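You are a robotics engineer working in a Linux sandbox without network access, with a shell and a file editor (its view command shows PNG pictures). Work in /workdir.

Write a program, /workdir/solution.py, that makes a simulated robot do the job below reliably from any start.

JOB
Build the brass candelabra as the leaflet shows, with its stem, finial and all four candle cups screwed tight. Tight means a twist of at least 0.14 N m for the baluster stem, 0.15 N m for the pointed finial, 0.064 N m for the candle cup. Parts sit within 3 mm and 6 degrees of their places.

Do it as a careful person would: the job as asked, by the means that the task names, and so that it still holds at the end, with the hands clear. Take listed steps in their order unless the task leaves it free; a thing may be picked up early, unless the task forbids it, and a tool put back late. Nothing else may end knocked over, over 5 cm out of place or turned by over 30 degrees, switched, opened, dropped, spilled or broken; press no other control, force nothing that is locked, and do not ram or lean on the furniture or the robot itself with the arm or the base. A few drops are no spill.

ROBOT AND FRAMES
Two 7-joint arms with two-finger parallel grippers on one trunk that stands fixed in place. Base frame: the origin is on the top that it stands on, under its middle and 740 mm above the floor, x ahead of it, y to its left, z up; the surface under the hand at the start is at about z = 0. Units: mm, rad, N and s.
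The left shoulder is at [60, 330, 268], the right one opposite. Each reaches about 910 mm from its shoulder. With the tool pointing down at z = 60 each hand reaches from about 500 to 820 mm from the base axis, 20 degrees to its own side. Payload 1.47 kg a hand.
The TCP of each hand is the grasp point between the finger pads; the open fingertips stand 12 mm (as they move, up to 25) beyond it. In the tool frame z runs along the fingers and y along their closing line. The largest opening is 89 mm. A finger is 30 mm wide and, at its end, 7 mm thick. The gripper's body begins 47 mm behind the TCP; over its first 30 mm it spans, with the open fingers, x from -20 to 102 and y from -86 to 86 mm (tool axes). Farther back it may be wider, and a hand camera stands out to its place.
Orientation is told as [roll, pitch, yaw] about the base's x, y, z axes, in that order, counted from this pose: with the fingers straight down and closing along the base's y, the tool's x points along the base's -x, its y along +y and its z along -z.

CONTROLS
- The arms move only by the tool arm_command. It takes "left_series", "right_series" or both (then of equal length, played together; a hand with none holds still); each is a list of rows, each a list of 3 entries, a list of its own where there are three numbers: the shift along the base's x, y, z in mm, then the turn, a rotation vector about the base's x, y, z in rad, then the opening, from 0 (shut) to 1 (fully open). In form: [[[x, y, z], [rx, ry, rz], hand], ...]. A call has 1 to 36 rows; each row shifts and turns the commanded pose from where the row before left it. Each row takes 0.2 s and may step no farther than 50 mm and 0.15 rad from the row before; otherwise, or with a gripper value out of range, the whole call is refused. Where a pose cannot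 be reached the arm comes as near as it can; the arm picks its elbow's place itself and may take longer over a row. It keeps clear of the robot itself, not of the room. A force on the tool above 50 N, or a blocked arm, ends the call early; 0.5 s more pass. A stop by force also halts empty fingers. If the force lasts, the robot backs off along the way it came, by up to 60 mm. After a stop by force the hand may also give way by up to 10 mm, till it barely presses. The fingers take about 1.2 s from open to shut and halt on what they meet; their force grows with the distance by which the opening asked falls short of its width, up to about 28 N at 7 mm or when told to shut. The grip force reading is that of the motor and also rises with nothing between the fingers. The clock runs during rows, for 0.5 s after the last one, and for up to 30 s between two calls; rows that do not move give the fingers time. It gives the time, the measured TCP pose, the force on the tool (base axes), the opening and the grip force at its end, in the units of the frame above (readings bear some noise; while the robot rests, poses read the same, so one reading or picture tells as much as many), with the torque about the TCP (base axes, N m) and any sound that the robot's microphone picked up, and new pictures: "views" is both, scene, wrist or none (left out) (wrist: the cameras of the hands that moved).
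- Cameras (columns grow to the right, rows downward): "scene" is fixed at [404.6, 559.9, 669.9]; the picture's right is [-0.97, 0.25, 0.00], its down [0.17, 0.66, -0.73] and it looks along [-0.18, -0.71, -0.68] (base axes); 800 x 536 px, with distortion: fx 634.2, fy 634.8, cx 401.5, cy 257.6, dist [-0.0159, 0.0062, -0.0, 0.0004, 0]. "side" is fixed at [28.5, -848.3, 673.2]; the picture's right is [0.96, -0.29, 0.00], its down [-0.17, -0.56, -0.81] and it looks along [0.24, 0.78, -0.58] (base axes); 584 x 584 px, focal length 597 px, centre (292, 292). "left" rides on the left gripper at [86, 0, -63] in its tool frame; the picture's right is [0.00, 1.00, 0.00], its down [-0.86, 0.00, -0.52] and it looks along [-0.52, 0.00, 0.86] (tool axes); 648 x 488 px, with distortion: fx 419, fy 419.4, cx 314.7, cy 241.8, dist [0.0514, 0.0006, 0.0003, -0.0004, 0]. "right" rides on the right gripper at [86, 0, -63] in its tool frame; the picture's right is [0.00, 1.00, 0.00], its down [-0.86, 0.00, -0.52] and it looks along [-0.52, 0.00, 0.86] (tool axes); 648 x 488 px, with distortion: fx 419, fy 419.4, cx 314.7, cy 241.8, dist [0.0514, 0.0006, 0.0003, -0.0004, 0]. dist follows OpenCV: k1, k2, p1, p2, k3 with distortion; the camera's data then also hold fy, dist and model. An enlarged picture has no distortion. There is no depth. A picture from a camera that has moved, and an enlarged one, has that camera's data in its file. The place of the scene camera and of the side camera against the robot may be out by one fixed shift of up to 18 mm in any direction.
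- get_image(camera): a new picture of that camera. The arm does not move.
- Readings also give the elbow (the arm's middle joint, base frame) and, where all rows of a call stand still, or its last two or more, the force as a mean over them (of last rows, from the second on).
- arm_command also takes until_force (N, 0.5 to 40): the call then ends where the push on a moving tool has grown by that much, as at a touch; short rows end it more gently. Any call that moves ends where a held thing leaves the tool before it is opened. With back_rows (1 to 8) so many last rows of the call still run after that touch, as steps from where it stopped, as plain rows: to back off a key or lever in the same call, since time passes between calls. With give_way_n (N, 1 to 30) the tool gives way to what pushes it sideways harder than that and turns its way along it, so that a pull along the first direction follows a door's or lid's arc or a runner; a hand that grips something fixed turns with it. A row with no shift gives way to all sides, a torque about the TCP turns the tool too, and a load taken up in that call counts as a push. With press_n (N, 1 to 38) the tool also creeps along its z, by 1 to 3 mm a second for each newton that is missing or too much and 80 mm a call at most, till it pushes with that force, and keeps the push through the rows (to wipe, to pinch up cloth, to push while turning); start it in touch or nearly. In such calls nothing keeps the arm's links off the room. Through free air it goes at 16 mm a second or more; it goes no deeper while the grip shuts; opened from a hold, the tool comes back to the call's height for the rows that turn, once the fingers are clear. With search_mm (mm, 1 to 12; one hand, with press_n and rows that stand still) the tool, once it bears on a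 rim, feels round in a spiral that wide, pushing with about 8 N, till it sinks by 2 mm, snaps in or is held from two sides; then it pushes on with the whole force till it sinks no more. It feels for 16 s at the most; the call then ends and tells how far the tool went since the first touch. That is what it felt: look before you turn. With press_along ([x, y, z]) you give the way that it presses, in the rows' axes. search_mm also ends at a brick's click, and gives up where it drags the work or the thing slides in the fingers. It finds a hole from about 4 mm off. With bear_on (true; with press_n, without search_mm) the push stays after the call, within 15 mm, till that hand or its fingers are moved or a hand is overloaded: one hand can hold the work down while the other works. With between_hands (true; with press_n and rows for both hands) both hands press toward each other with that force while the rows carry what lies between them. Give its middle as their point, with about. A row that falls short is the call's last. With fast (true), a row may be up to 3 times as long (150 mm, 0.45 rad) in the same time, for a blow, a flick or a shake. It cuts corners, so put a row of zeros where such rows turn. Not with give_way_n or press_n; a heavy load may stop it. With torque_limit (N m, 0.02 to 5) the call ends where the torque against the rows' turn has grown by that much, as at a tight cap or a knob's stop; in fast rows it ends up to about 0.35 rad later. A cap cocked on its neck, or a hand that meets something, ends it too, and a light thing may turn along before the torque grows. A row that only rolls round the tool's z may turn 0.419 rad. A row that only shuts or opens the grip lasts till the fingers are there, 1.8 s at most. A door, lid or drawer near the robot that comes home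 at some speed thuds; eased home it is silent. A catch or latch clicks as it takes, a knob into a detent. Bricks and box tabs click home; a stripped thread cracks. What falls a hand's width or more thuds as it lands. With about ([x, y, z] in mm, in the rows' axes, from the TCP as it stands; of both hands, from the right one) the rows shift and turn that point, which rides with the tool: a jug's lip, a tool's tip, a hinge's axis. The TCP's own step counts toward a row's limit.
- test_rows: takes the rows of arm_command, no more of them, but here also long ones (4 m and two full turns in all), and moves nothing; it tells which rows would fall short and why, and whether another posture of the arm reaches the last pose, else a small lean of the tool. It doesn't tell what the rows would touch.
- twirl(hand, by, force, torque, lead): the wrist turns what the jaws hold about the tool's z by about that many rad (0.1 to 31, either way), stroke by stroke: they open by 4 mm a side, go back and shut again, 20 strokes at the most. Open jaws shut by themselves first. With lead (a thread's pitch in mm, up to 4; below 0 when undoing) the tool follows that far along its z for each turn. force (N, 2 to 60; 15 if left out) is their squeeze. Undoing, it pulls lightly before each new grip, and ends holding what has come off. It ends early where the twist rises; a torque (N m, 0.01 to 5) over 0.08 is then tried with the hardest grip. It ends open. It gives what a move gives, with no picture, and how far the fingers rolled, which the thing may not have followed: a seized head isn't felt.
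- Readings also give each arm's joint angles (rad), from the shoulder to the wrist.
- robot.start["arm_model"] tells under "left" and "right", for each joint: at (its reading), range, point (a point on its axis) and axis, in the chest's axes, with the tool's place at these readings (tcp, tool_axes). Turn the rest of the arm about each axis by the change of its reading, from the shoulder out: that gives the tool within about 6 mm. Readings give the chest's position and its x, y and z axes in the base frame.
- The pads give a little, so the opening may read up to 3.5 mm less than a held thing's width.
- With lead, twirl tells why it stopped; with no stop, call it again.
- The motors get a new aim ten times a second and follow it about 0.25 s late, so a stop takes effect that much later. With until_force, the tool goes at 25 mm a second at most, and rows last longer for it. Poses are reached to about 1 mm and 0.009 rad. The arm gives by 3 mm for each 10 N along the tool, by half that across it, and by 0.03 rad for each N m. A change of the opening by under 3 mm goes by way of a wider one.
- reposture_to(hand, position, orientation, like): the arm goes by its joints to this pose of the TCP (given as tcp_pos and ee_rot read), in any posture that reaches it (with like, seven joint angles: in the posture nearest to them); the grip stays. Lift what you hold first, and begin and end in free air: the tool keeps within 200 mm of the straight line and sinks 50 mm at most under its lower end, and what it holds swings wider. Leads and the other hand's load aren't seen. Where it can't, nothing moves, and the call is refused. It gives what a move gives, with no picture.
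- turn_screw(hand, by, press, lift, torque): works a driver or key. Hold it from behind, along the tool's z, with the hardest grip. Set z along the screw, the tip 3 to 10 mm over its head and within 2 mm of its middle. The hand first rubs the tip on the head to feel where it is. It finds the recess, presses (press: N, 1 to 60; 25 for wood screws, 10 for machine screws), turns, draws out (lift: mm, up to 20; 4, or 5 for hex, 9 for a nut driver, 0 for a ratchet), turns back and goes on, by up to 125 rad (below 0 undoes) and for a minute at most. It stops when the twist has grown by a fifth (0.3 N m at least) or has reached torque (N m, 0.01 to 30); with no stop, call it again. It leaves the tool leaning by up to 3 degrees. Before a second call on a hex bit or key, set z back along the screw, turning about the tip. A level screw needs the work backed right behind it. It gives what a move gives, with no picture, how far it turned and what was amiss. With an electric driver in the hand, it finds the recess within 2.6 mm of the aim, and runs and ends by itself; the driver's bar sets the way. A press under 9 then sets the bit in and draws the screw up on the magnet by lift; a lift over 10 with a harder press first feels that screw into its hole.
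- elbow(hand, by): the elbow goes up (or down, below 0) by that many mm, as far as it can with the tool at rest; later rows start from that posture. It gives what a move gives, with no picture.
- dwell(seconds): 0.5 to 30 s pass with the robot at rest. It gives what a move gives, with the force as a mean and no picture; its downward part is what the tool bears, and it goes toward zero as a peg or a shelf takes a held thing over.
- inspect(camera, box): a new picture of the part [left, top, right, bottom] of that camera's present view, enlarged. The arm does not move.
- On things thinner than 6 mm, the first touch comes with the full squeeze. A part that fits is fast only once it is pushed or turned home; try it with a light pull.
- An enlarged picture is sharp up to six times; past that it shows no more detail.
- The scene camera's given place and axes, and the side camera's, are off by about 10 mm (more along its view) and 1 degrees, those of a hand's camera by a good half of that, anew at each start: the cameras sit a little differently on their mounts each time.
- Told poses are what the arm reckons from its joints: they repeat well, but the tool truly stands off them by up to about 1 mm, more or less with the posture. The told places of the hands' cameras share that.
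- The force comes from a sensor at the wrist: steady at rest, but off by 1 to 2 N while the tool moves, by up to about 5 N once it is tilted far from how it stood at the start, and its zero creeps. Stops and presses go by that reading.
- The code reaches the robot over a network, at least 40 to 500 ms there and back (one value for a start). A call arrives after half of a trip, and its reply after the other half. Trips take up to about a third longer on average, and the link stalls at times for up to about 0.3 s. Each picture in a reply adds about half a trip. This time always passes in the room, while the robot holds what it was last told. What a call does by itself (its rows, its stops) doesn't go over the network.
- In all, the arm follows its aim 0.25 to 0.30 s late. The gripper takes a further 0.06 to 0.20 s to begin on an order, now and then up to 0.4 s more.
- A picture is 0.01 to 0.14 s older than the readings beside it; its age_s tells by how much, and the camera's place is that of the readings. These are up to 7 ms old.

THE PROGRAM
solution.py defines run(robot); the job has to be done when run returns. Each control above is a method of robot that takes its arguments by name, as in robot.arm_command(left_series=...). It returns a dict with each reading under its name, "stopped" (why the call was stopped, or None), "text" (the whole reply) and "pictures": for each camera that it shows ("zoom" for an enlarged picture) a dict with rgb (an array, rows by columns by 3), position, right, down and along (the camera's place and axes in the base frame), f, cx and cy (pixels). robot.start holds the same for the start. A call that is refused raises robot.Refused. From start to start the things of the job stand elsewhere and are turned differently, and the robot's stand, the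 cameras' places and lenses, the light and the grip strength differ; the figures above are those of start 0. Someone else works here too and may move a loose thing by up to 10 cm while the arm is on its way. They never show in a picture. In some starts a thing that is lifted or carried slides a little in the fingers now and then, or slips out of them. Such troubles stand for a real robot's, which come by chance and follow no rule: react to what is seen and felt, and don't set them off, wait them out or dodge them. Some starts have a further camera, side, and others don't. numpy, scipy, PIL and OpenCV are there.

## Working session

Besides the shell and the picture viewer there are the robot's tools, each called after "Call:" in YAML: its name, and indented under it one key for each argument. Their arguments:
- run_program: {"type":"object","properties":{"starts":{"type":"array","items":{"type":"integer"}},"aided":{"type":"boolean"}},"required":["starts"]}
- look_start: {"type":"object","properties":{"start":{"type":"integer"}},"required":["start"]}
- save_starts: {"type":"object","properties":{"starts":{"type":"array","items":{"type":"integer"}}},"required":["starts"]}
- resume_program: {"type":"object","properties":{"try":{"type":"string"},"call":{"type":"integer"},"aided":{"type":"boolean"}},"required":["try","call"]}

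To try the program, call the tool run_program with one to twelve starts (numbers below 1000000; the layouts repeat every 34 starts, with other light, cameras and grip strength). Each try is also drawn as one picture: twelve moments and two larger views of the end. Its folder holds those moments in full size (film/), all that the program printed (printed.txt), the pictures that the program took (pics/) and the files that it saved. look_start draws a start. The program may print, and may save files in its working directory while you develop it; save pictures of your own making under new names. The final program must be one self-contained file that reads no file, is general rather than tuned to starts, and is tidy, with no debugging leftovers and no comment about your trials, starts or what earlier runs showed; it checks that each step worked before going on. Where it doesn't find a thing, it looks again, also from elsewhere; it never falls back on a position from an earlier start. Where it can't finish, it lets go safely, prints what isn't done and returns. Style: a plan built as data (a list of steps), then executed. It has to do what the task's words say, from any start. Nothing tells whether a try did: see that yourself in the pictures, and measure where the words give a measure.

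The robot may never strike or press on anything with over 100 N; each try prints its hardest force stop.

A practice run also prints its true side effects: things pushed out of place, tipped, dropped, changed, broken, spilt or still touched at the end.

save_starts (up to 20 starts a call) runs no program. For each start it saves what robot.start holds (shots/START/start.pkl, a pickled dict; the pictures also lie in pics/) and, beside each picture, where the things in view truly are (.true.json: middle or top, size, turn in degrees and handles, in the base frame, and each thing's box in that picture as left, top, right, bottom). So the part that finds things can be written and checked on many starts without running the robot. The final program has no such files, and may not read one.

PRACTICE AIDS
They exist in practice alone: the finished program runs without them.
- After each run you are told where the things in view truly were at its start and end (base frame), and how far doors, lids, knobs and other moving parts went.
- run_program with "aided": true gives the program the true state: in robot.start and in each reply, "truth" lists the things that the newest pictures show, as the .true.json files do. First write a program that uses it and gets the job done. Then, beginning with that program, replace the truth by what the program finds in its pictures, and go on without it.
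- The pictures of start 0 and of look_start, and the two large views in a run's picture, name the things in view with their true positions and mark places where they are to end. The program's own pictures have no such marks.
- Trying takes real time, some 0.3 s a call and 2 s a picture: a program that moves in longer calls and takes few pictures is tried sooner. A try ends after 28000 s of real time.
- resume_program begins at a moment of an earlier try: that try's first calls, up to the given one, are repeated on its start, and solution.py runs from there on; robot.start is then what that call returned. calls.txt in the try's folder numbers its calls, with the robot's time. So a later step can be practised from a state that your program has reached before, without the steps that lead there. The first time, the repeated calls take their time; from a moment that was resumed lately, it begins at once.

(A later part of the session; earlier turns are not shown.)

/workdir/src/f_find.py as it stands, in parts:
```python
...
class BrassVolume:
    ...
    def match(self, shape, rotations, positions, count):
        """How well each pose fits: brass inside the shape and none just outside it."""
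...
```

```bash
cd /workdir && cat src/c_kin.py src/d_view.py src/e_fit.py src/f_find.py src/g_ground.py
```

```text
# ---------------------------------------------------------------- kinematics

class Chain:
    """Forward and inverse kinematics of one arm, for many poses at once."""

    def __init__(self, start, side):
        model, chest = start["arm_model"][side], np.array(start["chest position"])
        self.at, self.limits = np.array(model["at"]), np.array(model["range"]).T
        self.points, self.axes = np.array(model["point"]) + chest, unit(np.array(model["axis"]))
        self.tool = pose(np.array(model["tcp"]) + chest, nearest_rotation(np.array(model["tool_axes"]).T))
        self.cross = np.array([np.cross(np.eye(3), axis) for axis in self.axes])
        self.shoulder = self.points[0]

    def forward(self, joints):
        """Tool poses, and the point and axis of every joint."""
        count = len(joints)
        rotation, origin = np.tile(np.eye(3), (count, 1, 1)), np.zeros((count, 3))
        points, axes = np.empty((count, 7, 3)), np.empty((count, 7, 3))
        for i, cross in enumerate(self.cross):
            points[:, i], axes[:, i] = rotation @ self.points[i] + origin, rotation @ self.axes[i]
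            by = (joints[:, i] - self.at[i])[:, None, None]
            rotation = rotation @ (np.eye(3) + np.sin(by) * cross + (1 - np.cos(by)) * (cross @ cross))
            origin = points[:, i] - rotation @ self.points[i]
        frames = np.tile(np.eye(4), (count, 1, 1))
        frames[:, :3, :3], frames[:, :3, 3] = rotation, origin
        return frames @ self.tool, points, axes

    def solve(self, frames, seeds, steps=20):
        """Newton's method from the seeds, whose third joint is kept; gives the joints and whether each pose was reached."""
        joints = np.array(seeds, float)
        for _ in range(steps):
            tools, points, axes = self.forward(joints)
            error = np.c_[(frames[:, :3, 3] - tools[:, :3, 3]) / 300,
                          rotation_vector(frames[:, :3, :3] @ tools[:, :3, :3].transpose(0, 2, 1))]
            jacobian = np.concatenate([np.cross(axes, tools[:, None, :3, 3] - points) / 300, axes], 2)
            jacobian[:, 2] = 0
            if np.abs(error).max() < 1e-3:
                break
            normal = jacobian.transpose(0, 2, 1) @ jacobian + 2e-4 * np.eye(6)
            change = (jacobian @ np.linalg.solve(normal, error[..., None]))[..., 0]
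            joints += change / np.maximum(1, np.abs(change).max(1, keepdims=True) / 0.5)
            joints[:, 0::2] = (joints[:, 0::2] + np.pi) % (2 * np.pi) - np.pi
        inside = ((joints > self.limits[0] + 0.06) & (joints < self.limits[1] - 0.06)).all(1)
        return joints, inside & (np.abs(error).max(1) < 2e-3)

    def strain(self, joints):
        """How awkward postures are: the plain one has the elbow up and the wrist unturned."""
        margin = np.minimum(joints - self.limits[0], self.limits[1] - joints)
        return (0.6 * np.abs(joints[:, 2]) + 0.5 * np.abs(joints[:, 4])
                + 4 * np.maximum(0, 0.35 - margin).sum(1) + 2 * np.maximum(0, joints[:, 3] - 2.6))

    def solve_anew(self, frames):
        """Several postures for each pose, from seeds with the elbow and the wrist set differently, and which of them reach it."""
        wrists = frames[:, :3, 3] - 220 * frames[:, :3, 2] - self.shoulder
        seeds = np.tile([[-0.7 * elbow, 0, elbow, 1.3, wrist, bend, 0.0] for elbow, wrist, bend in
                         ((0, 0, 1.2), (0, 1.5, 1), (0, -1.5, 1), (0, 0, -1), (0.7, 0, 1.2), (-0.7, 0, 1.2))], (len(frames), 1, 1))
        seeds[..., 0] += self.axes[0, 2] * np.arctan2(wrists[:, 1], wrists[:, 0])[:, None]
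        frames, seeds, shape = np.repeat(frames, seeds.shape[1], 0), seeds.reshape(-1, 7), seeds.shape
        tools, _, axes = self.forward(seeds)
        seeds[:, 6] = np.arctan2((np.cross(tools[:, :3, 0], frames[:, :3, 0]) * axes[:, 6]).sum(1), (tools * frames)[:, :3, 0].sum(1))
        joints, reached = self.solve(frames, seeds)
        return joints.reshape(shape), reached.reshape(shape[:2])

    def posture(self, frame):
        """The least awkward posture that reaches a pose."""
        joints, reached = self.solve_anew(frame[None])
        return joints[0, np.argmin(self.strain(joints[0]) + 100 * ~reached[0])]

    def links(self, joints):
        """Centres of balls that fill the arm's links, for each posture."""
        _, points, axes = self.forward(joints)
        forearm = axes[:, 4] * np.sign(((points[:, 3] - points[:, 4]) * axes[:, 4]).sum(1))[:, None]
        corners = [points[:, 1], points[:, 2], points[:, 3], points[:, 4] + 260 * forearm, points[:, 4], points[:, 6]]
        return np.stack([a + share * (b - a) for (a, b), count in zip(itertools.pairwise(corners), (5, 1, 2, 5, 2))
                         for share in np.arange(1, count + 1) / count], 1)


# ---------------------------------------------------------------- pictures

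CAMERA_ON_TOOL = pose((86, 0, -63), nearest_rotation(np.array([[0, 1, 0], [-0.8564, 0, -0.5163], [-0.5163, 0, 0.8564]]).T))


def ramp(values, low, high):
    return np.clip((np.float32(values) - low) / (high - low), 0, 1)


class Lens:
    """What is learnt about a hand camera: how it really sits on its mount, and its colour cast."""

    def __init__(self):
        self.mount = np.eye(4)
        self.offsets = []
        self.table_tint = np.zeros(2)
        self.beside_fingers = None

    def remount(self, error):
        self.mount = pose(error[:3], turn(np.array(error[3:]) / 1000))


class View:
    """An undistorted picture, with the pose of the tool that took it."""

    def __init__(self, picture, lens, tcp):
        self.lens = lens
        self.screens = self.load = np.zeros((0, 3))  # points on what stands in the way, and on what the hand holds
        self.focal = np.array([picture["f"], picture.get("fy", picture["f"])])
        self.centre = np.array([picture["cx"], picture["cy"]])
        self.rgb = np.ascontiguousarray(picture["rgb"])
        if "dist" in picture:
            matrix = np.r_[np.c_[np.diag(self.focal), self.centre], [Z]]
            maps = cv2.initUndistortRectifyMap(matrix, np.array(picture["dist"], float), None, matrix,
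                                               self.rgb.shape[1::-1], cv2.CV_32FC1)
            self.rgb = cv2.remap(self.rgb, *maps, cv2.INTER_LINEAR, borderMode=cv2.BORDER_REPLICATE)
        self.size = np.array(self.rgb.shape[1::-1])
        axes = nearest_rotation(np.array([picture["right"], picture["down"], picture["along"]]).T)
        tool = pose(picture["position"], axes) @ inverse(CAMERA_ON_TOOL)
        lens.offsets.append(tcp - tool[:3, 3])
        self.tool = shifted(tool, np.mean(lens.offsets, 0))

    @property
    def camera(self):
        return self.tool @ CAMERA_ON_TOOL @ self.lens.mount

    def project(self, points):
        local = apply(inverse(self.camera).astype(points.dtype), points)
        return (local[..., :2] / np.maximum(local[..., 2:], 1) * self.focal + self.centre).astype(np.float32)

    def sample(self, image, points):
        pixels = self.project(points)
        return cv2.remap(image, pixels.reshape(len(points), -1, 2), None, cv2.INTER_LINEAR).reshape(*points.shape[:-1], -1)

    def sees(self, points):
        pixels = self.project(points)
        return ((pixels > 10) & (pixels < self.size - 11)).all(-1)

    def cropped(self, point, radius):
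        """The part of the view round a point."""
        middle, half = self.project(point), radius * self.pixels_per_mm(point) + 14
        low, high = np.clip([middle - half, middle + half], 0, self.size).astype(int)
        part = copy.copy(self)
        part.rgb, part.centre, part.size = self.rgb[low[1]:high[1], low[0]:high[0]], self.centre - low, high - low
        return part

    def hues(self):
        """Redness and yellowness of every pixel, relative to the table's."""
        logs = np.log(cv2.GaussianBlur(self.rgb.astype(np.float32), (0, 0), 0.8) + 6)
        return logs[..., :2] - logs[..., 1:] - np.float32(self.lens.table_tint)

    def brass(self):
        """How much each pixel looks like brass, glare included (0 to 1)."""
        red, yellow = self.hues().transpose(2, 0, 1)
        needed = 0.55 * np.maximum(red, 0) * ramp(-np.float32(self.rgb[..., 0]), -235, -170)
        hue = ramp(yellow - needed, 0.03, 0.14) * ramp(self.rgb[..., 1], 22, 42) * ramp(red, -0.1, -0.03)
        return np.maximum(hue, ramp(self.rgb[..., 0], 225, 245))

    def table(self):
        """How much each pixel looks like the bare table (0 to 1)."""
        return (1 - ramp(np.linalg.norm(self.hues(), axis=2), 0.07, 0.12)) * ramp(self.rgb[..., 1], 25, 45)

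    def rays(self, pixels):
        return np.c_[(pixels - self.centre) / self.focal, np.ones(len(pixels))]

    def pixels_per_mm(self, point):
        return self.focal[0] / length(point - self.camera[:3, 3])


def shared_marks(views):
    """Marks that two views both show: the views' numbers and the two sight lines, in their cameras' axes."""
    sift, matcher = cv2.SIFT_create(1000, contrastThreshold=0.008, enable_precise_upscale=True), cv2.BFMatcher()
    features = []
    for view in views:
        grey = np.uint8(255 * np.sqrt(cv2.cvtColor(view.rgb, cv2.COLOR_RGB2GRAY) / 255))
        spots, descriptors = sift.detectAndCompute(grey, None)
        features.append((unit(view.rays(cv2.KeyPoint_convert(spots))), descriptors))
    owners, rays = [], []
    for i, j in itertools.combinations(range(len(views)), 2):
        matches = sorted((best.distance / second.distance, best.queryIdx, best.trainIdx)
                         for best, second in matcher.knnMatch(features[i][1], features[j][1], k=2))
        for ratio, first, second in matches[:60]:
            if ratio < 0.75:
                owners.append((i, j))
                rays.append((features[i][0][first], features[j][0][second]))
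    return np.array(owners), np.array(rays)


def crossing(views, owners, rays):
    """How far each pair of sight lines miss each other, and the height where they pass."""
    cameras = np.array([view.camera for view in views])[owners]
    origins, lines = cameras[..., :3, 3], (cameras[..., :3, :3] @ rays[..., None])[..., 0]
    base, normal = origins[:, 1] - origins[:, 0], np.cross(lines[:, 0], lines[:, 1])
    reach = (np.cross(base, lines[:, 1]) * normal).sum(1) / (normal ** 2).sum(1)
    return (base * unit(normal)).sum(1) * 400 / np.maximum(reach, 100), origins[:, 0, 2] + reach * lines[:, 0, 2]


def finger_distance(views):
    """Each pixel's distance from the outline of the fingers (negative on them): they alone are dark in every view."""
    grey = np.mean([np.sqrt(cv2.cvtColor(view.rgb, cv2.COLOR_RGB2GRAY) / 255) for view in views], 0)
    lower = grey[len(grey) * 3 // 4:]
    dark = grey < (np.quantile(lower, 0.15) + np.quantile(lower, 0.8)) / 2
    labels = ndimage.label(ndimage.binary_opening(dark, iterations=2))[0]
    dark = np.isin(labels, 1 + np.argsort(np.bincount(labels.ravel())[1:])[-2:])
    return np.where(dark, 0.5 - ndimage.distance_transform_edt(dark), ndimage.distance_transform_edt(~dark) - 0.5)


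def finger_outline():
    """Points on the edges that outline the open fingers, in the tool's frame."""
    edges = (((12, 43.7, 10.5), (-11, 43.7, 10.5)), ((-12.9, 43.7, 7), (-12.9, 43.7, -4)),
             ((16, 48, 10.5), (16, 50.5, 10.5)), ((16, 51.1, 10), (16, 51.1, 3)))
    points = np.concatenate([np.linspace(start, end, 8) for start, end in edges])
    return np.concatenate([points, points * [1, -1, 1]])


def calibrate(lens, views):
    """Finds how the camera sits: sight lines to one mark have to meet, and the fingers have to be where it sees them."""
    owners, rays = shared_marks(views)
    distance, fingers = finger_distance(views), apply(views[0].tool, finger_outline())
    lens.beside_fingers = np.float32(distance > 4)

    def misfit(error):
        lens.remount(error)
        local = apply(inverse(views[0].camera), fingers)
        pixels = local[:, :2] / local[:, 2:] * views[0].focal + views[0].centre
        off = ndimage.map_coordinates(distance, pixels.T[::-1], order=1, mode="nearest")
        off *= ramp((views[0].size - pixels).min(1), 2, 12)
        return np.r_[off, crossing(views, owners, rays)[0], 0.05 * error]

    error = np.zeros(6)
    for loss, scale in (("soft_l1", 5), ("cauchy", 2), ("cauchy", 0.8)):
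        miss, height = crossing(views, owners, rays)
        likely = (np.abs(miss) < 5 * scale + 5) & (height > -40) & (height < 250)
        owners, rays = owners[likely], rays[likely]
        error = least_squares(misfit, error, loss=loss, f_scale=scale).x
        lens.remount(error)
    return error


def learn_table_tint(lens, views):
    """The commonest hue in the views is the table's."""
    hues = np.concatenate([view.hues()[::6, ::6].reshape(-1, 2) for view in views])
    greenish = hues[hues[:, 0] < np.quantile(hues[:, 0], 0.5)]
    lens.table_tint = lens.table_tint + np.median(greenish, 0)


# ---------------------------------------------------------------- fitting a shape to the edges in pictures

def visible_edges(shape, frame, view):
    """Points on the edges that the view shows, the direction across each, and which of them are outlines."""
    eye = apply(inverse(frame), view.camera[:3, 3])
    middle, along, left, right = shape.edges.transpose(1, 0, 2)
    sight = unit(eye - middle)
    facing = np.c_[(left * sight).sum(1), (right * sight).sum(1)]
    outline = facing[:, 0] * facing[:, 1] < 0
    shown = outline | (shape.sharp & (facing > 0).all(1))
    middle, along, sight, outward = middle[shown], along[shown], sight[shown], (left + right)[shown]
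    across = np.where(shape.sharp[shown, None], np.cross(along, sight), outward - sight * (outward * sight).sum(1)[:, None])
    across = unit(across) * np.where((across * outward).sum(1) < 0, -1, 1)[:, None]
    points = apply(frame, middle)

    cell = 1.6 * view.pixels_per_mm(frame[:3, 3])
    everything = np.concatenate([points, apply(frame, shape.points - 1.7 * shape.normals), view.screens])
    cells = np.clip(view.project(everything), 0, view.size) // cell @ [1, view.size[0] // cell + 1]
    cells, depth = cells.astype(int), np.linalg.norm(everything - view.camera[:3, 3], axis=1)
    nearest, count = np.full(cells.max() + 1, np.inf), len(points)
    np.minimum.at(nearest, cells[count:], depth[count:])
    keep = np.flatnonzero((depth[:count] < nearest[cells[:count]] + 4) & view.sees(points))
    keep = keep[np.unique((middle[keep] // 1.5).astype(int), axis=0, return_index=True)[1]]
    return points[keep], across[keep] @ frame[:3, :3].T, outline[shown][keep]


def edge_marks(view, image, points, across, outline, reach):
    """The strongest changes met across each edge point: how far off they are (mm), and how strong (0 to 1)."""
    step = max(1 / view.pixels_per_mm(points[0]), reach / 30)
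    offsets = np.arange(-int(reach / step) - 4, int(reach / step) + 5) * step
    sideways = np.cross(across, unit(points - view.camera[:3, 3]))
    lines = points[:, None] + offsets[:, None] * across[:, None]
< truncated lines 277-309 >
...          rows.append(row)
                marks.append(edge_marks(view, image, points, across, outline, width + play))
        if not rows:
            return frame, 0.0
        rows, (places, strengths) = np.concatenate(rows), np.concatenate(marks, 1)
        change = np.r_[np.zeros(6), moved[6:]]
        moved[6:] = 0
        for blur in np.geomspace(width / 2, max(width / 5, play * 0.7), 12):
            pull = strengths * np.exp(-0.5 * ((places - (rows @ change)[:, None]) / blur) ** 2)
            weight = pull / (pull.sum(1, keepdims=True) + 0.3) / (3 * blur) ** 2
            normal = rows.T @ (rows * weight.sum(1, keepdims=True)) + np.diag(stiffness)
            change = np.linalg.solve(normal, rows.T @ (weight * places).sum(1) - stiffness * moved)
        moved += change
        frame = shifted(turned(frame, axes @ change[3:6], centre), axes @ change[:3])
        support = float(pull.max(1).mean())
    return frame, support



# ---------------------------------------------------------------- finding the parts

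WORK_AREA = np.array([[-40, -500], [680, 660]])
COUNTS = {"foot": 1, "stem": 1, "pan": 4, "hub": 1, "finial": 1, "cup": 4, "arm": 4}
USUAL_RATING = {"foot": 0.056, "stem": 0.125, "pan": 0.082, "hub": 0.072, "finial": 0.2, "cup": 0.125, "arm": 0.14}
PEG_TOP = 16.0


def laid_flat(view, image, height, step):
    """The image as it falls on a level plane over the work area, in cells of `step` mm (x down, y across)."""
    camera = inverse(view.camera)
    to_camera = np.c_[step * camera[:3, 1], step * camera[:3, 0], apply(camera, np.r_[WORK_AREA[0], height])]
    scale = image.shape[1] / view.size[0]
    to_pixels = np.r_[np.c_[np.diag(view.focal) * scale, (view.centre + 0.5) * scale - 0.5], [Z]] @ to_camera
    size = (np.diff(WORK_AREA, axis=0)[0, ::-1] // step).astype(int)
    return cv2.warpPerspective(image, to_pixels, size, flags=cv2.INTER_LINEAR | cv2.WARP_INVERSE_MAP)


class BrassVolume:
    """For every small cell over the table, the share of the views that see brass through it."""

    STEP, LOW = 2.0, np.r_[WORK_AREA[0], -6]

    def __init__(self, views):
        votes = []
        for view in views:
            brass = cv2.morphologyEx(view.brass(), cv2.MORPH_CLOSE, np.ones((3, 3)))
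            weight = (0.5 + 0.5 * np.maximum(brass, view.table())) * view.lens.beside_fingers
            votes.append(np.uint8(255 * np.dstack([brass * weight, weight])))
        levels = []
        for height in np.arange(self.LOW[2], 150, self.STEP):
            total = sum(laid_flat(view, vote, height, self.STEP).astype(np.uint16) for view, vote in zip(views, votes))
            levels.append(np.uint8(total[..., 0] * np.float32(250) / (total[..., 1] + 130)))
        self.cells = np.stack(levels, -1)

    def at(self, points):
        index = np.moveaxis((points - np.float32(self.LOW)) / self.STEP + 0.5, -1, 0).astype(np.intp)
        return self.cells.ravel()[np.ravel_multi_index(index, self.cells.shape, mode="clip")] / np.float32(250)

    def seeds(self):
        return np.argwhere(self.cells[::2, ::2, ::2] > 120) * 2 * self.STEP + self.LOW

    def erase(self, shape, frame):
        """Takes a part that has been found out of the volume."""
        seeds = np.argwhere(self.cells > 60)
        seeds = seeds[np.linalg.norm(seeds * self.STEP + self.LOW - apply(frame, shape.middle), axis=1) < shape.span]
        explained = shape.distance(apply(inverse(frame), seeds * self.STEP + self.LOW)) < 3
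        self.cells[tuple(seeds[explained].T)] = 60

    def match(self, shape, rotations, positions, count):
        """How well each pose fits: brass inside the shape and none just outside it."""
        scores = []
        probes = np.float32([shape.inside[:count], shape.outside[:count]]).reshape(-1, 3)
        for i in range(0, len(positions), 2000):
            points = probes @ np.float32(rotations[i:i + 2000]).transpose(0, 2, 1) + np.float32(positions[i:i + 2000, None])
            values = self.at(points).reshape(len(points), 2, -1).mean(2)
            sunk = np.maximum(-points[:, :points.shape[1] // 2, 2].min(1) - 2, 0)
            scores.append(values[:, 0] - values[:, 1] - 0.02 * sunk)
        return np.concatenate(scores)

    def climb(self, shape, frame, freedom, random):
        """Improves a pose by random trials; freedom scales the three shifts and the three turns."""
        centre, rotation = apply(frame, shape.middle), frame[:3, :3]
        for size in np.geomspace(3, 0.6, 7):
            trials = random.normal(size=(60, 6)) * freedom * size * np.r_[1, 1, 1, [3 / shape.span] * 3]
            trials[0] = 0
            rotations = turn(trials[:, 3:]) @ rotation
            scores = self.match(shape, rotations, centre + trials[:, :3] - rotations @ shape.middle, 300)
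            best = trials[np.argsort(-scores)[:5]].mean(0)
            centre, rotation = centre + best[:3], turn(best[3:]) @ rotation
        return float(scores.max()), pose(centre - rotation @ shape.middle, rotation)

    def upright_poses(self, kind):
        seeds = self.seeds()
        spots = np.unique(seeds[seeds[:, 2] < 40, :2], axis=0)
        positions = np.concatenate([np.c_[spots, np.full(len(spots), z)] for z in ((0, PEG_TOP) if kind == "pan" else (0,))])
        return np.broadcast_to(np.eye(3), (len(positions), 3, 3)), positions

    def tumbled_poses(self, kind, random):
        """For the cells that stand out most in each patch of the table, the turns that suit them best."""
        shape, seeds = SHAPES[kind], self.seeds()
        seeds = seeds[(seeds[:, 2] > 0) & (seeds[:, 2] < 60)]
        ring = 0.6 * shape.girth * np.array([turn(Z * k * np.pi / 4) @ X for k in range(8)])
        standing_out = self.at(seeds) - self.at(seeds[:, None] + ring).mean(1)
        seeds = seeds[np.argsort(-standing_out)[:np.sum(standing_out > 0.1)]]
        patch = seeds[:, :2] // 16 @ [1, 1000]
        seeds = seeds[np.sort(np.concatenate([np.flatnonzero(patch == label)[:6] for label in np.unique(patch)] + [[]]).astype(int))[:900]]
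        turns = Rotation.random(4000 if kind == "arm" else 400, rng=random).as_matrix()
        probes = np.float32((shape.inside[:16] - shape.heart) @ turns.transpose(0, 2, 1))
        best = np.array([np.argsort(-self.at(probes + np.float32(seed)).sum(1))[:30] for seed in seeds], int).ravel()
        return turns[best], np.repeat(seeds, 30, 0) - turns[best] @ shape.heart

    def candidates(self, kind, upright, wanted):
        """The best distinct poses for a kind of part, standing upright or lying anyhow, with their scores."""
        shape, random = SHAPES[kind], np.random.default_rng(0)
        rotations, positions = self.upright_poses(kind) if upright else self.tumbled_poses(kind, random)
        if not len(positions):
            return []
        freedom = np.array([1, 1, 0, 0, 0, 0] if upright else [1] * 6)
        best = distinct(kind, self.match(shape, rotations, positions, 100), rotations, positions, 14, wanted * (2 if upright else 8))
        scores, frames = map(np.array, zip(*(self.climb(shape, pose(positions[i], rotations[i]), freedom, random) for i in best)))
        return [(scores[i], frames[i]) for i in distinct(kind, scores, frames[:, :3, :3], frames[:, :3, 3], 10, wanted)]


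def distinct(kind, scores, rotations, positions, spacing, count):
    """The numbers of the best poses, leaving out those that are much like a better one."""
    marks = np.array([(0, 0, 0), (ARM_REACH, 0, 58), (55, 0, 4)] if kind == "arm" else [(0, 0, 0), (0, 0, max(SHAPES[kind].height, 30))])
    marks = marks @ rotations.transpose(0, 2, 1) + positions[:, None]
    left, chosen = np.argsort(-scores), []
    while len(left) and len(chosen) < count:
        chosen.append(left[0])
        left = left[np.linalg.norm(marks[left] - marks[left[0]], axis=2).max(1) > spacing]
    return chosen


@dataclass(eq=False)
class Part:
    kind: str
    frame: np.ndarray
    support: float = 0.0
    mounted: bool = False
    tight: bool = False

    @property
    def shape(self):
        return SHAPES[self.kind]

    @property
    def centre(self):
        return apply(self.frame, self.shape.middle)

    @property
    def skin(self):
        return apply(self.frame, self.shape.skin)

    @property
    def tilt(self):
        return angle(self.frame[:3, 2], Z)

    def overlaps(self, other):
        if length(self.centre - other.centre) > (self.shape.span + other.shape.span) / 2:
            return False
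        return any((first.shape.distance(apply(inverse(first.frame), second.skin)) < 1.5).mean() > 0.22
                   for first, second in ((self, other), (other, self)))


def views_of(part, views):
    """Cut-outs of up to eight views that show the part clear of the fingers, the closest first."""
    probes = part.skin[:20, None]
    shown = [view for view in views if view.sees(probes).all() and view.sample(view.lens.beside_fingers, probes).min() > 0.5]
    shown.sort(key=lambda view: -view.pixels_per_mm(part.centre))
    return [view.cropped(part.centre, 0.8 * part.shape.span + 10) for view in shown[:8]]


def best_fit(kind, frame, views, slack, **options):
    """Fits a part to the views, trying several turns where its holes or scallops make that matter."""
    repeat, tries = {"hub": (np.pi / 2, 5), "pan": (np.pi / 6, 2)}.get(kind, (0, 1))
    starts = [frame @ pose(rotation=turn(Z * repeat * k / tries)) for k in range(tries)]
    frame, support = max((fit(SHAPES[kind], start, views, slack, **options) for start in starts), key=lambda fitted: fitted[1])
    return Part(kind, shifted(frame, max(0, -apply(frame, SHAPES[kind].points)[:, 2].min()) * Z), support)


def find_parts(views, wanted, known=()):
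    """Looks in the views for so many parts of each kind, apart from the known ones; the plainest are taken first."""
    volume, found = BrassVolume(views), []
    for part in known:
        volume.erase(part.shape, part.frame)
    for (upright, needed), kind in itertools.product(((True, 0.55), (False, 0.6), (False, 0.55), (True, 0.4), (False, 0.4)), wanted):
        missing = wanted[kind] - sum(part.kind == kind for part in found)
        if not missing or (upright and kind == "arm"):
            continue
        rated = []
        for score, frame in volume.candidates(kind, upright, missing + 3):
            slack = (2, 2, 1, 0.1, 0.1, 10) if upright else (2, 2, 3, 5, 5, 5)
            part = best_fit(kind, frame, views_of(Part(kind, frame), views), slack, reach=(4, 2), play=0.6)
            rated.append((score * part.support / USUAL_RATING[kind], part))
        for rating, part in sorted(rated, key=lambda entry: -entry[0]):
            if DEBUG is not None:  # DEV
                DEBUG.append((rating, part))  # DEV
            if missing and rating > needed and not any(part.overlaps(other) for other in [*known, *found]):
                found.append(part)
                volume.erase(part.shape, part.frame)
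                missing -= 1
    return found


# ---------------------------------------------------------------- everything else on the table

POSTS = (((60, 330), 50, 330), ((60, -330), 50, 330), ((0, 0), 52, 330))  # the robot's own: place, radius, height
LEAFLET_SLOPE = 1.8  # the leaflets stand at the back, leaning away from the robot


def plane_sweep(views, levels, step):
    """For each level and cell: how many views see it, the share that see bare table through it, and how their colours differ."""
    images = []
    for view in views:
        table, light = view.table(), np.log(cv2.GaussianBlur(np.float32(view.rgb[..., 1]), (0, 0), 1.2) + 6)
        light -= np.median(light[table > 0.5]) if table.mean() > 0.02 else np.median(light)
        colour = np.dstack([cv2.GaussianBlur(view.hues(), (0, 0), 1) * np.float32([3, 2]),
                            3.1 * light - 2.5 * cv2.GaussianBlur(light, (0, 0), 4)])
        image = np.dstack([colour, (colour ** 2).sum(2), table, np.ones_like(table)]) * view.lens.beside_fingers[..., None]
        images.append(cv2.resize(image, None, fx=0.5, fy=0.5, interpolation=cv2.INTER_AREA))
    result = []
    for height in levels:
        total = sum(laid_flat(view, image, height, step) for view, image in zip(views, images))
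        count = np.maximum(total[..., 5], 1)
        spread = (total[..., 3] - (total[..., :3] ** 2).sum(2) / count + 0.15) / np.maximum(count - 1, 0.3)
        result.append((count, total[..., 4] / count, cv2.blur(np.sqrt(np.maximum(spread, 0)), (3, 3))))
    return np.moveaxis(result, 1, 0)


class Ground:
    """A height map of what stands on the table besides the parts."""

    STEP = 4.0

    def __init__(self, views, parts):
        levels = np.r_[0:60:4, 60:270:8]
        count, bare, spread = plane_sweep(views, levels, self.STEP)
        solid = np.cumprod((bare[1:] < 0.15) & (count[1:] > 1.5), axis=0).sum(0)
        hull = ndimage.median_filter(levels[np.cumprod(bare[1:] < 0.15, axis=0).sum(0)], 3)
        spread += 0.0002 * levels[:, None, None] + (np.arange(len(levels))[:, None, None] > solid)
        heights = ndimage.median_filter(levels[np.where(spread.min(0) < 0.45, spread.argmin(0), solid)], 3)
        tall = ndimage.binary_dilation(cv2.blur(np.float32(heights > 80), (15, 15)) > 0.3, iterations=6)
        self.places = grid(*map(np.arange, heights.shape)) * self.STEP + WORK_AREA[0]
        leaflets = ndimage.binary_dilation(tall, iterations=12) & (self.places[..., 0] > 400) & ndimage.binary_opening(hull > 4, iterations=6)
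        leaflets = ndimage.binary_dilation(np.cumsum(ndimage.binary_dilation(leaflets, np.ones((1, 7))), axis=0) > 0)
        slopes = np.minimum(LEAFLET_SLOPE * self.STEP * (np.cumsum(leaflets, axis=0) + 0.5), levels[-1])
        heights = np.where(leaflets, slopes, np.where(tall, hull, heights))

        covered = cKDTree(np.concatenate([part.skin[:, :2] for part in parts] + [[(-1e3, 0)]])).query(self.places)[0] < 7
        heights = heights[tuple(ndimage.distance_transform_edt(covered, return_distances=False, return_indices=True))]
        self.heights = np.where(covered, ndimage.minimum_filter(heights, 3), heights)
        unsure = (count[0] < 2.5) | (self.places[..., 0] < 10)
        for place, radius, _ in POSTS:
            unsure |= apart(self.places, place) < radius + 30
        self.heights[unsure] = 0
        self.room = self.STEP * ndimage.distance_transform_edt(~unsure & ~ndimage.binary_opening(self.heights > 2))
        self.elbow_room = self.STEP * ndimage.distance_transform_edt(~ndimage.binary_opening(self.heights > 130, iterations=2))
        lowest = ndimage.minimum_filter(self.heights, 3)
        self.points = np.concatenate([np.insert(self.places[(self.heights >= z) & (lowest <= z)], 2, z, 1)[::1 if z < 50 else 3]
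                                      for z in levels[2:]])

    def at(self, values, places):
        index = np.moveaxis((np.asarray(places)[..., :2] - WORK_AREA[0]) / self.STEP, -1, 0)
        return ndimage.map_coordinates(values, index, order=0, mode="nearest")
```

```bash
cd /workdir && grep -n "STEP\|SETBACK" runs/011_start6/log.txt | head -40; awk '/STEP \(.mount., .stem/,/STEP \(.mount., .hub/' runs/011_start6/log.txt | grep -v "test every" | sed -n '/SINK/,$p' | cut -c1-230 | sed 's/ q \[.* \(\S*\)\]/ q7 \1/' | head -90
```

```text
3:[0s c0 r0] STEP ('make_room',)
8:[5s c4 r5] STEP ('choose_site',)
55:[115s c80 r187] STEP ('clear_site',)
105:[213s c127 r306] STEP ('stand_foot',)
106:[213s c127 r306] STEP ('mount', 'stem', 1)
201:[335s c201 r482] SETBACK mount ('stem', 1) the left hand did not get there (out of reach)
203:[336s c202 r483] STEP ('mount', 'hub', 1)
241:[382s c236 r551] STEP ('mount', 'finial', 1)
366:[543s c330 r802] SETBACK mount ('finial', 1) the left hand did not get there (out of reach)
368:[544s c331 r803] STEP ('mount', 'arm', 1)
409:[594s c367 r894] STEP ('mount', 'arm', 2)
470:[662s c416 r1025] STEP ('mount', 'arm', 3)
514:[717s c454 r1111] STEP ('mount', 'arm', 4)
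525:[730s c464 r1128] SETBACK mount ('arm', 4) the right hand did not get there (out of reach)
539:[751s c477 r1154] SETBACK mount ('arm', 4) the fingers did not shut on the arm
599:[910s c566 r1389] SETBACK mount ('arm', 4) the fingers did not shut on the arm
659:[1065s c655 r1604] SETBACK mount ('arm', 4) the fingers did not shut on the arm
719:[1218s c744 r1811] SETBACK mount ('arm', 4) the fingers did not shut on the arm
779:[1380s c833 r2077] SETBACK mount ('arm', 4) the fingers did not shut on the arm
[251s c155 r361] SINK 5.4 [ 0.9 -0.4  1. ] [-0.11  0.21]
[253s c156 r367]   . l [345.8, -75.6, 141.4] [ 0.01  0.   -0.53] F [-1.1, 3.4, -0.6] T [-0.01, 0.03, 0.04] g 25.2 q7 -5.76
[253s c156 r367] STROKE 0.37 [345.8 -75.6 141.4] [-1.1  3.4 -0.6] [-0.01  0.03  0.04]
[255s c157 r369]   . l [345.8, -75.6, 141.4] [ 0.    0.   -0.53] F [0.2, -0.3, -0.1] T [0.06, 0.05, 0.02] g 36.0 q7 -5.76
[258s c158 r373]   . l [346.8, -76.2, 140.2] [ 0.    0.   -1.45] F [0.0, -0.1, 0.4] T [0.02, 0.02, 0.01] g 36.0 q7 -0.524
[260s c159 r375]   . l [346.6, -77.2, 140.4] [ 0.    0.   -1.45] F [0.3, -0.4, 0.2] T [0.06, 0.01, 0.01] g 25.2 q7 -0.524
[261s c160 r376]   . l [346.6, -77.2, 140.4] [ 0.    0.   -1.45] F [0.6, -0.5, 0.4] T [0.05, 0.04, 0.02] g 25.2 q7 -0.524
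[265s c161 r384]   . l [348.1, -76.6, 139.4] [ 0.   0.  -0.5] F [3.2, 0.5, 3.2] T [0.05, 0.0, 0.05] g 25.2 q7 -5.76
[265s c161 r384] STROKE 1.22 [348.1 -76.6 139.4] [3.2 0.5 3.2] [0.05 0.   0.05]
[266s c162 r387]   . l [348.1, -76.6, 139.2] [ 0.   0.  -0.5] F [0.1, -0.1, 0.1] T [0.03, 0.02, 0.01] g 36.0 q7 -5.76
[270s c163 r390]   . l [347.0, -76.9, 137.1] [ 0.    0.   -1.47] F [0.2, 0.0, 0.1] T [0.02, 0.05, 0.03] g 36.0 q7 -0.524
[271s c164 r391]   . l [347.2, -76.9, 137.1] [ 0.    0.   -1.47] F [1.1, -0.1, 0.3] T [0.01, 0.03, 0.02] g 25.2 q7 -0.524
[272s c165 r392]   . l [347.2, -76.9, 137.1] [ 0.    0.   -1.47] F [1.5, 0.0, 0.2] T [0.0, 0.04, 0.04] g 25.2 q7 -0.524
[276s c166 r398]   . l [347.7, -76.6, 135.8] [ 0.    0.   -0.53] F [2.3, 2.5, 4.4] T [0.05, 0.05, 0.05] g 25.2 q7 -5.76
[276s c166 r398] STROKE 2.07 [347.7 -76.6 135.8] [2.3 2.5 4.4] [0.05 0.05 0.05]
[278s c167 r400]   . l [347.6, -76.5, 135.7] [ 0.    0.   -0.53] F [0.3, 0.1, 0.4] T [0.0, 0.06, 0.02] g 35.6 q7 -5.76
[281s c168 r403]   . l [346.4, -76.3, 134.0] [ 0.01  0.   -1.51] F [0.5, -0.1, 0.2] T [0.03, 0.08, 0.02] g 35.6 q7 -0.524
[282s c169 r405]   . l [346.8, -76.2, 134.1] [ 0.01  0.   -1.51] F [1.5, 0.1, 0.2] T [-0.01, 0.0, 0.03] g 25.2 q7 -0.524
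[283s c170 r406]   . l [346.8, -76.2, 134.1] [ 0.01  0.   -1.51] F [2.0, 0.1, 0.3] T [0.01, 0.01, 0.03] g 25.2 q7 -0.524
[287s c171 r412]   . l [347.1, -76.2, 132.8] [ 0.01  0.   -0.54] F [0.9, 3.4, 4.0] T [0.03, 0.07, 0.04] g 25.2 q7 -5.76
[287s c171 r412] STROKE 2.91 [347.1 -76.2 132.8] [0.9 3.4 4. ] [0.03 0.07 0.04]
[289s c172 r414]   . l [347.0, -76.2, 132.7] [ 0.01  0.   -0.54] F [0.2, -0.2, 0.4] T [0.04, 0.05, 0.02] g 35.6 q7 -5.76
[292s c173 r417]   . l [346.8, -76.1, 131.8] [ 0.    0.   -1.54] F [0.3, 0.0, 0.1] T [0.01, 0.06, 0.02] g 35.6 q7 -0.524
[294s c174 r418]   . l [347.0, -76.1, 131.8] [ 0.    0.   -1.54] F [1.0, -0.1, 0.4] T [0.02, 0.01, 0.03] g 25.2 q7 -0.524
[295s c175 r419]   . l [347.0, -76.1, 131.8] [ 0.    0.   -1.54] F [1.4, 0.1, 0.4] T [-0.01, 0.03, 0.03] g 25.2 q7 -0.524
[299s c176 r428]   . l [347.0, -76.2, 130.6] [ 0.01  0.   -0.55] F [0.3, 3.3, 3.4] T [0.0, 0.04, 0.03] g 25.2 q7 -5.76
[299s c176 r428] STROKE 3.76 [347.  -76.2 130.6] [0.3 3.3 3.4] [0.   0.04 0.03]
[300s c177 r431]   . l [347.0, -76.1, 130.5] [ 0.    0.   -0.55] F [0.3, 0.1, 0.1] T [0.01, 0.05, 0.01] g 35.6 q7 -5.76
[304s c178 r435]   . l [347.2, -76.7, 129.6] [ 0.    0.   -1.57] F [0.4, 0.0, 0.5] T [0.01, 0.07, 0.01] g 35.6 q7 -0.524
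[305s c179 r437]   . l [347.0, -76.7, 129.5] [ 0.    0.   -1.57] F [-0.4, 0.0, 0.2] T [0.01, 0.06, 0.02] g 25.2 q7 -0.524
[306s c180 r438]   . l [347.0, -76.7, 129.5] [ 0.    0.   -1.57] F [-0.4, -0.1, 0.2] T [0.02, 0.06, 0.02] g 25.2 q7 -0.524
[308s c181 r442]   . l [347.0, -76.1, 128.7] [ 0.    0.   -3.05] F [0.2, 0.0, 0.4] T [0.05, 0.03, -0.08] g 24.8 q7 -1.92 stopped i
[308s c181 r442] STROKE 4.25 [347.  -76.1 128.7] [0.2 0.  0.4] [ 0.05  0.03 -0.08]
[309s c182 r444]   . l [347.1, -76.1, 128.7] [ 0.    0.   -3.04] F [0.3, 0.1, 0.2] T [0.0, 0.05, 0.03] g 35.6 q7 -1.92
[310s c183 r445]   . l [346.9, -76.2, 128.5] [ 0.    0.   -2.84] F [0.4, -0.1, 0.2] T [0.02, 0.08, 0.02] g 35.6 q7 -1.745
[312s c184 r447]   . l [346.9, -76.3, 128.5] [ 0.    0.   -2.85] F [0.3, -0.5, 0.4] T [0.04, 0.04, 0.02] g 25.2 q7 -1.745
[313s c185 r448]   . l [346.9, -76.3, 128.5] [ 0.    0.   -2.85] F [0.5, -0.7, 0.4] T [0.06, 0.08, 0.03] g 25.2 q7 -1.745
[314s c186 r451]   . l [346.7, -76.7, 128.0] [ 0.01  0.01 -2.85] F [-4.7, 6.9, 15.1] T [0.0, -0.03, 0.04] g 25.9 q7 -1.745
[316s c187 r453]   . l [346.9, -76.7, 127.2] [ 0.01  0.   -2.91] F [-4.3, 4.6, 12.2] T [0.04, -0.04, 0.11] g 26.3 q7 -1.92
[316s c187 r453] TWIST 0.08 [-4.3  4.6 12.2]
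[317s c188 r456]   . l [346.9, -76.4, 126.5] [ 0.    0.01 -2.98] F [-3.7, 6.4, 11.7] T [0.03, 0.01, 0.09] g 26.3 q7 -1.92
[317s c188 r456] TWIST 0.06 [-3.7  6.4 11.7]
[318s c189 r458]   . l [347.3, -76.4, 126.3] [ 0.01  0.   -3.05] F [-1.6, 2.4, 9.0] T [0.03, -0.02, 0.19] g 25.9 q7 -1.92
[318s c189 r458] TWIST 0.16 [-1.6  2.4  9. ]
[320s c190 r460]   . l [347.3, -76.4, 126.3] [ 0.01  0.01 -3.09] F [-1.3, 2.4, 9.4] T [0.01, 0.04, 0.21] g 25.9 q7 -2.094
[320s c190 r460] TWIST 0.18 [-1.3  2.4  9.4]
[321s c191 r462]   . l [347.3, -76.4, 126.2] [ 0.01  0.   -3.13] F [-1.9, 2.4, 9.1] T [0.01, -0.02, 0.22] g 25.9 q7 -2.094
[321s c191 r462] TWIST 0.19 [-1.9  2.4  9.1]
[322s c192 r464]   . l [347.3, -76.3, 126.1] [0.01 0.   3.13] F [-1.6, 2.6, 9.1] T [0.03, -0.02, 0.23] g 25.9 q7 -2.094
[322s c192 r464] TWIST 0.2 [-1.6  2.6  9.1]
[323s c193 r466]   . l [347.4, -76.3, 126.1] [0.01 0.   3.09] F [-1.4, 2.5, 9.2] T [0.03, -0.01, 0.26] g 25.9 q7 -2.094
[323s c193 r466] TWIST 0.23 [-1.4  2.5  9.2]
[325s c194 r468]   . l [347.4, -76.4, 126.0] [0.01 0.01 3.07] F [-1.9, 2.4, 9.1] T [-0.03, -0.02, 0.26] g 25.9 q7 -2.094
[325s c194 r468] TWIST 0.23 [-1.9  2.4  9.1]
[326s c195 r470]   . l [347.4, -76.4, 126.0] [0.01 0.   3.05] F [-2.2, 2.5, 9.0] T [0.0, -0.04, 0.26] g 25.9 q7 -2.269
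[326s c195 r470] TWIST 0.23 [-2.2  2.5  9. ]
[327s c196 r472]   . l [347.2, -76.6, 125.6] [0.01 0.   3.02] F [-1.7, 2.7, 9.1] T [0.01, -0.03, 0.26] g 25.9 q7 -2.269
[327s c196 r472] TWIST 0.23 [-1.7  2.7  9.1]
[328s c197 r474]   . l [347.2, -76.6, 125.6] [0.01 0.01 3.  ] F [-1.1, 1.9, 9.2] T [0.11, 0.09, 0.26] g 25.9 q7 -2.269
[328s c197 r474] TWIST 0.23 [-1.1  1.9  9.2]
[330s c198 r475]   . l [347.3, -76.6, 125.6] [0.01 0.   2.97] F [-1.7, 2.5, 9.2] T [0.03, -0.01, 0.27] g 25.9 q7 -2.269
[330s c198 r475] TWIST 0.24 [-1.7  2.5  9.2]
[331s c199 r477]   . l [347.4, -76.7, 125.5] [0.01 0.01 2.95] F [-1.2, 2.0, 9.2] T [0.03, 0.03, 0.31] g 25.9 q7 -2.269
[331s c199 r477] TWIST 0.28 [-1.2  2.   9.2]
[333s c200 r479]   . l [347.4, -76.6, 125.9] [0.01 0.01 2.95] F [0.2, 0.0, 0.3] T [0.02, 0.03, 0.02] g 39.6 q7 -2.269
[335s c201 r482]   . l [346.3, -76.5, 190.7] [0.   0.   2.94] F [0.0, -0.2, 0.3] T [0.04, 0.02, 0.02] g 39.6 q7 -2.269
[335s c201 r482] SETBACK mount ('stem', 1) the left hand did not get there (out of reach)
[336s c202 r483]   . l [346.7, -76.7, 328.9] [0.   0.   2.94] F [0.2, 0.0, -0.4] T [0.01, 0.03, 0.01] g 39.6 q7 -2.269
[336s c202 r483] STEP ('mount', 'hub', 1)
```

```bash
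cd /workdir && cat > dev/lg.sh <<'EOF'
#!/bin/bash
# lg.sh RUN FROMCALL TOCALL [raw]
f=/workdir/runs/$1/log.txt
python3 - "$f" "$2" "$3" "$4" <<'PY'
import sys,re
f,a,b,raw=sys.argv[1:5]
for l in open(f):
    m=re.match(r'\[(\d+)s c(\d+) r\d+\] (.*)',l)
    if not m: print(l.rstrip()); continue
    t,c,x=m.groups()
    if not int(a)<=int(c)<=int(b) or x.startswith('test every'): continue
    if x.startswith('  .'):
        if not raw: continue
        if raw!='q': x=re.sub(r" q \[[^\]]*?(\S+?) *\]",r" q7 \1",x)
        x=x.replace(', ',' ').replace('stopped in row','STOP')
    elif not raw and x.startswith(('TWIST','STROKE')): continue
    print(t,'c'+c,re.sub(r' +',' ',x).replace('[ ','[').replace(' ]',']')[:260])
PY
EOF
chmod +x dev/lg.sh; dev/lg.sh 011_start6 455 480 q; grep "STROKE\|TWIST" runs/011_start6/log.txt | sed -n '21,60p' | cut -c1-100 | awk '{$1="";$3=""; print}' | tr '\n' ';' 
```

```text
718 c455  . r [396.5 -67.6 329.7] [-0.01 -0.26 -2.91] F [-1.1 1.1 0.1] T [-0.17 -0.14 0.06] g 19.4 q [0.64 0.03 -0.04 1.69 0.1 1.67 0.37] right joints allow a turn about the tool's z of: [2.618 -3.316]
718 c455 PICK arm [579. -481. 29.] tilt 0 pinch 0 cost 1.1 fetch r[586. -493. 44.] lean 0 c0.0 bring r[308. -87. 183.] lean 0 c1.1
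722 c456  . r [586.6 -492.3 330.7] [-0.01 0. 2.1] F [-0.3 -0.1 0.6] T [0.01 -0.04 0.0] g 19.4 q [-0.3 0.26 -0. 1.43 0. 1.46 0.74]
724 c458  . r [584.8 -493.8 173.2] [-0.01 0. 2.1] F [-0.5 -0.1 0.7] T [0.01 -0.05 -0.01] g 19.4 q [-0.29 0.31 -0.01 1.8 0.01 1.02 0.73] right joints allow a turn about the tool's z of: [2.443 -4.363]
726 c460  . r [585.3 -493.7 173.7] [0. 0.01 -2.64] F [-0.7 0.3 0.6] T [-0.05 -0.09 -0.01] g 19.4 q [-0.45 0.31 0.17 1.8 -0.06 1.02 -0.77] right joints allow a turn about the tool's z of: [4.014 -2.443]
728 c462  . r [585.4 -493.7 173.6] [-0.01 0.01 2.09] F [-0.8 0.5 1.0] T [-0.06 -0.1 0.0] g 19.4 q [-0.27 0.31 -0.04 1.8 0.01 1.02 0.74] right joints allow a turn about the tool's z of: [2.443 -4.363]
728 c463 FIT 35 arm at [600.9 -515.33 0.31] moved [2.68 -1.92 -0.1] [0.25 0.37 -0.19] support 0.45
730 c464  . r [591.4 -498.3 86.7] [-0.03 0.04 2.08] F [-7.5 0.8 12.3] T [-0.95 -1.17 -0.49] g 19.4 q [-0.3 0.43 -0. 1.91 -0.01 0.75 0.77] right joints allow a turn about the tool's z of: [2.967 -4.363]
730 c464 SETBACK mount ('arm', 4) the right hand did not get there (out of reach)
732 c465  . r [583.3 -489.8 321.1] [-0. -0.01 2.09] F [-0.6 0.2 -0.1] T [-0.03 -0.09 0.0] g 19.4 q [-0.29 0.24 -0.01 1.47 0.01 1.43 0.74] right joints allow a turn about the tool's z of: [2.269 -3.84]
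732 c465 PICK arm [582. -483. 29.] tilt 0 pinch 0 cost 1.2 fetch r[589. -495. 44.] lean 0 c0.0 bring r[308. -87. 183.] lean 0 c1.1
737 c466  . r [589.6 -496.1 330.5] [-0. 0.01 -1.05] F [-0.3 0.4 0.7] T [-0.06 -0.03 -0.01] g 19.4 q [-0.32 0.28 0.02 1.39 -0. 1.48 -2.4]
739 c468  . r [589.8 -495.7 173.5] [-0. 0.01 -1.05] F [-0.5 0.3 0.8] T [-0.05 -0.07 0.0] g 19.4 q [-0.33 0.34 0.03 1.77 -0.01 1.05 -2.39] right joints allow a turn about the tool's z of: [6.109 -0.698]
741 c470  . r [589.8 -495.6 173.4] [-0. 0. -2.6] F [-0.6 0.4 0.7] T [-0.06 -0.07 0.0] g 19.4 q [-0.16 0.34 -0.16 1.77 0.07 1.04 -0.89] right joints allow a turn about the tool's z of: [4.538 -2.269]
743 c472  . r [589.9 -495.3 173.6] [0. 0. -1.04] F [-0.9 0.2 1.1] T [-0.03 -0.11 0.0] g 19.4 q [-0.35 0.33 0.05 1.77 -0.01 1.04 -2.39] right joints allow a turn about the tool's z of: [6.109 -0.698]
743 c473 FIT 36 arm at [601.05 -515.26 0.26] moved [0.09 -0. -0.01] [0.01 0.09 0.19] support 0.47
745 c474  . r [588.9 -494.8 77.6] [0. 0. -1.04] F [-0.9 0.4 1.1] T [-0.05 -0.11 -0.01] g 19.4 q [-0.31 0.46 0.01 1.87 -0. 0.81 -2.4] right joints allow a turn about the tool's z of: [6.109 -1.222]
748 c475  . r [590.4 -495.7 51.9] [0. 0. -1.05] F [-1.9 0.5 1.7] T [-0.09 -0.24 -0.02] g 19.4 q [-0.32 0.51 0.01 1.88 -0.01 0.74 -2.39] right joints allow a turn about the tool's z of: [6.109 -1.222] STOP 6 (right hand): the force on the tool changed by as much as was 
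749 c476  . r [588.8 -494.4 48.4] [0. 0. -1.05] F [-4.1 1.0 2.7] T [-0.17 -0.44 -0.11] g 19.4 q [-0.32 0.52 0.02 1.89 -0.01 0.74 -2.39] right joints allow a turn about the tool's z of: [6.109 -1.222] STOP 5 (right hand): the force on the tool changed by as much as was 
751 c477  . r [588.7 -494.1 48.9] [-0. 0.01 -1.05] F [-4.4 1.8 2.7] T [-0.26 -0.46 -0.1] g 22.3 q [-0.32 0.52 0.02 1.88 -0.01 0.75 -2.39] right joints allow a turn about the tool's z of: [6.109 -1.222]
751 c477 SETBACK mount ('arm', 4) the fingers did not shut on the arm
753 c478  . r [589.5 -495.6 328.8] [-0.01 0.02 -1.05] F [-0.4 0.3 -0.1] T [-0.05 -0.02 -0.01] g 22.3 q [-0.34 0.29 0.04 1.38 -0. 1.49 -2.4] right joints allow a turn about the tool's z of: [5.585 -0.698]
755 c479  . r [589.9 -495.6 329.5] [-0.01 0.02 -1.05] F [-0.5 0.3 0.7] T [-0.06 -0.07 0.0] g 88.6 q [-0.34 0.29 0.04 1.37 -0.01 1.49 -2.4] right joints allow a turn about the tool's z of: [5.585 -0.698]
761 c480  . r [230.3 -120.1 320.1] [-0. 0. 1.68] F [-0.4 0.7 0.9] T [-0.1 -0.04 0.0] g 88.6 q [0.83 -0.72 0.04 2.39 0.03 1.47 2.32]
 c272  STROKE 1.28 [347.9 -76.6 216.9] [-1.2 1.3 3.4] [0.04 0.03 0.03]; c277  STROKE 2.13 [348.4 -77. 213.9] [-1.9 2.4 4.1] [0.01 0.01 0.03]; c282  STROKE 2.99 [348.5 -77. 211.4] [-0.7 1.9 4.7] [ 0.02 -0.01 0.02]; c287  STROKE 3.85 [348.2 -76.7 208.2] [-1.4 2.1 4.3] [0.04 0.02 0.03]; c292  STROKE 4.7 [348.5 -77. 205.9] [1.7 0.4 3.5] [ 0. -0.01 0.02]; c297  STROKE 5.45 [348.4 -76.7 203.3] [-0.6 3.8 4.7] [0.01 0.03 0.02]; c302  STROKE 5.93 [348. -76.6 201.7] [-0.4 1.5 4.1] [0.01 0.04 0.04]; c303  STROKE 6.31 [347.9 -76.5 201.6] [0.7 0.7 0.4] [-0.04 -0.04 -0.14]; c309  TWIST 0.06 [-4.5 5.8 13.4]; c310  TWIST 0.15 [-5.1 5. 12.1]; c311  TWIST 0.18 [-3.4 2.7 10.4]; c312  TWIST 0.19 [-5.1 4.2 11.6]; c313  TWIST 0.19 [-3.7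 3.1 10.7]; c314  TWIST 0.19 [-3.8 3. 11.1]; c315  TWIST 0.21 [-4.2 2. 10.4]; c316  TWIST 0.24 [-3.5 2.2 9.5]; c317  TWIST 0.19 [-3.8 2.3 9.1]; c318  TWIST 0.18 [-5.3 2.3 9.8]; c319  TWIST 0.16 [-5.6 2.3 9.4]; c320  TWIST 0.14 [-5.2 4. 9.6]; c321  TWIST 0.12 [-4.3 2.1 7.8]; c322  TWIST 0.23 [-4.7 3.4 8.1]; c323  TWIST 0.21 [-4.5 3.2 8.3]; c324  TWIST 0.19 [-4.7 3.7 8.5]; c325  TWIST 0.2 [-4.5 2.5 6.6]; c326  TWIST 0.23 [-4.2 2.6 6.8]; c327  TWIST 0.2 [-4.3 2.7 6.7]; c328  TWIST 0.26 [-2.2 2.4 6. ];
```

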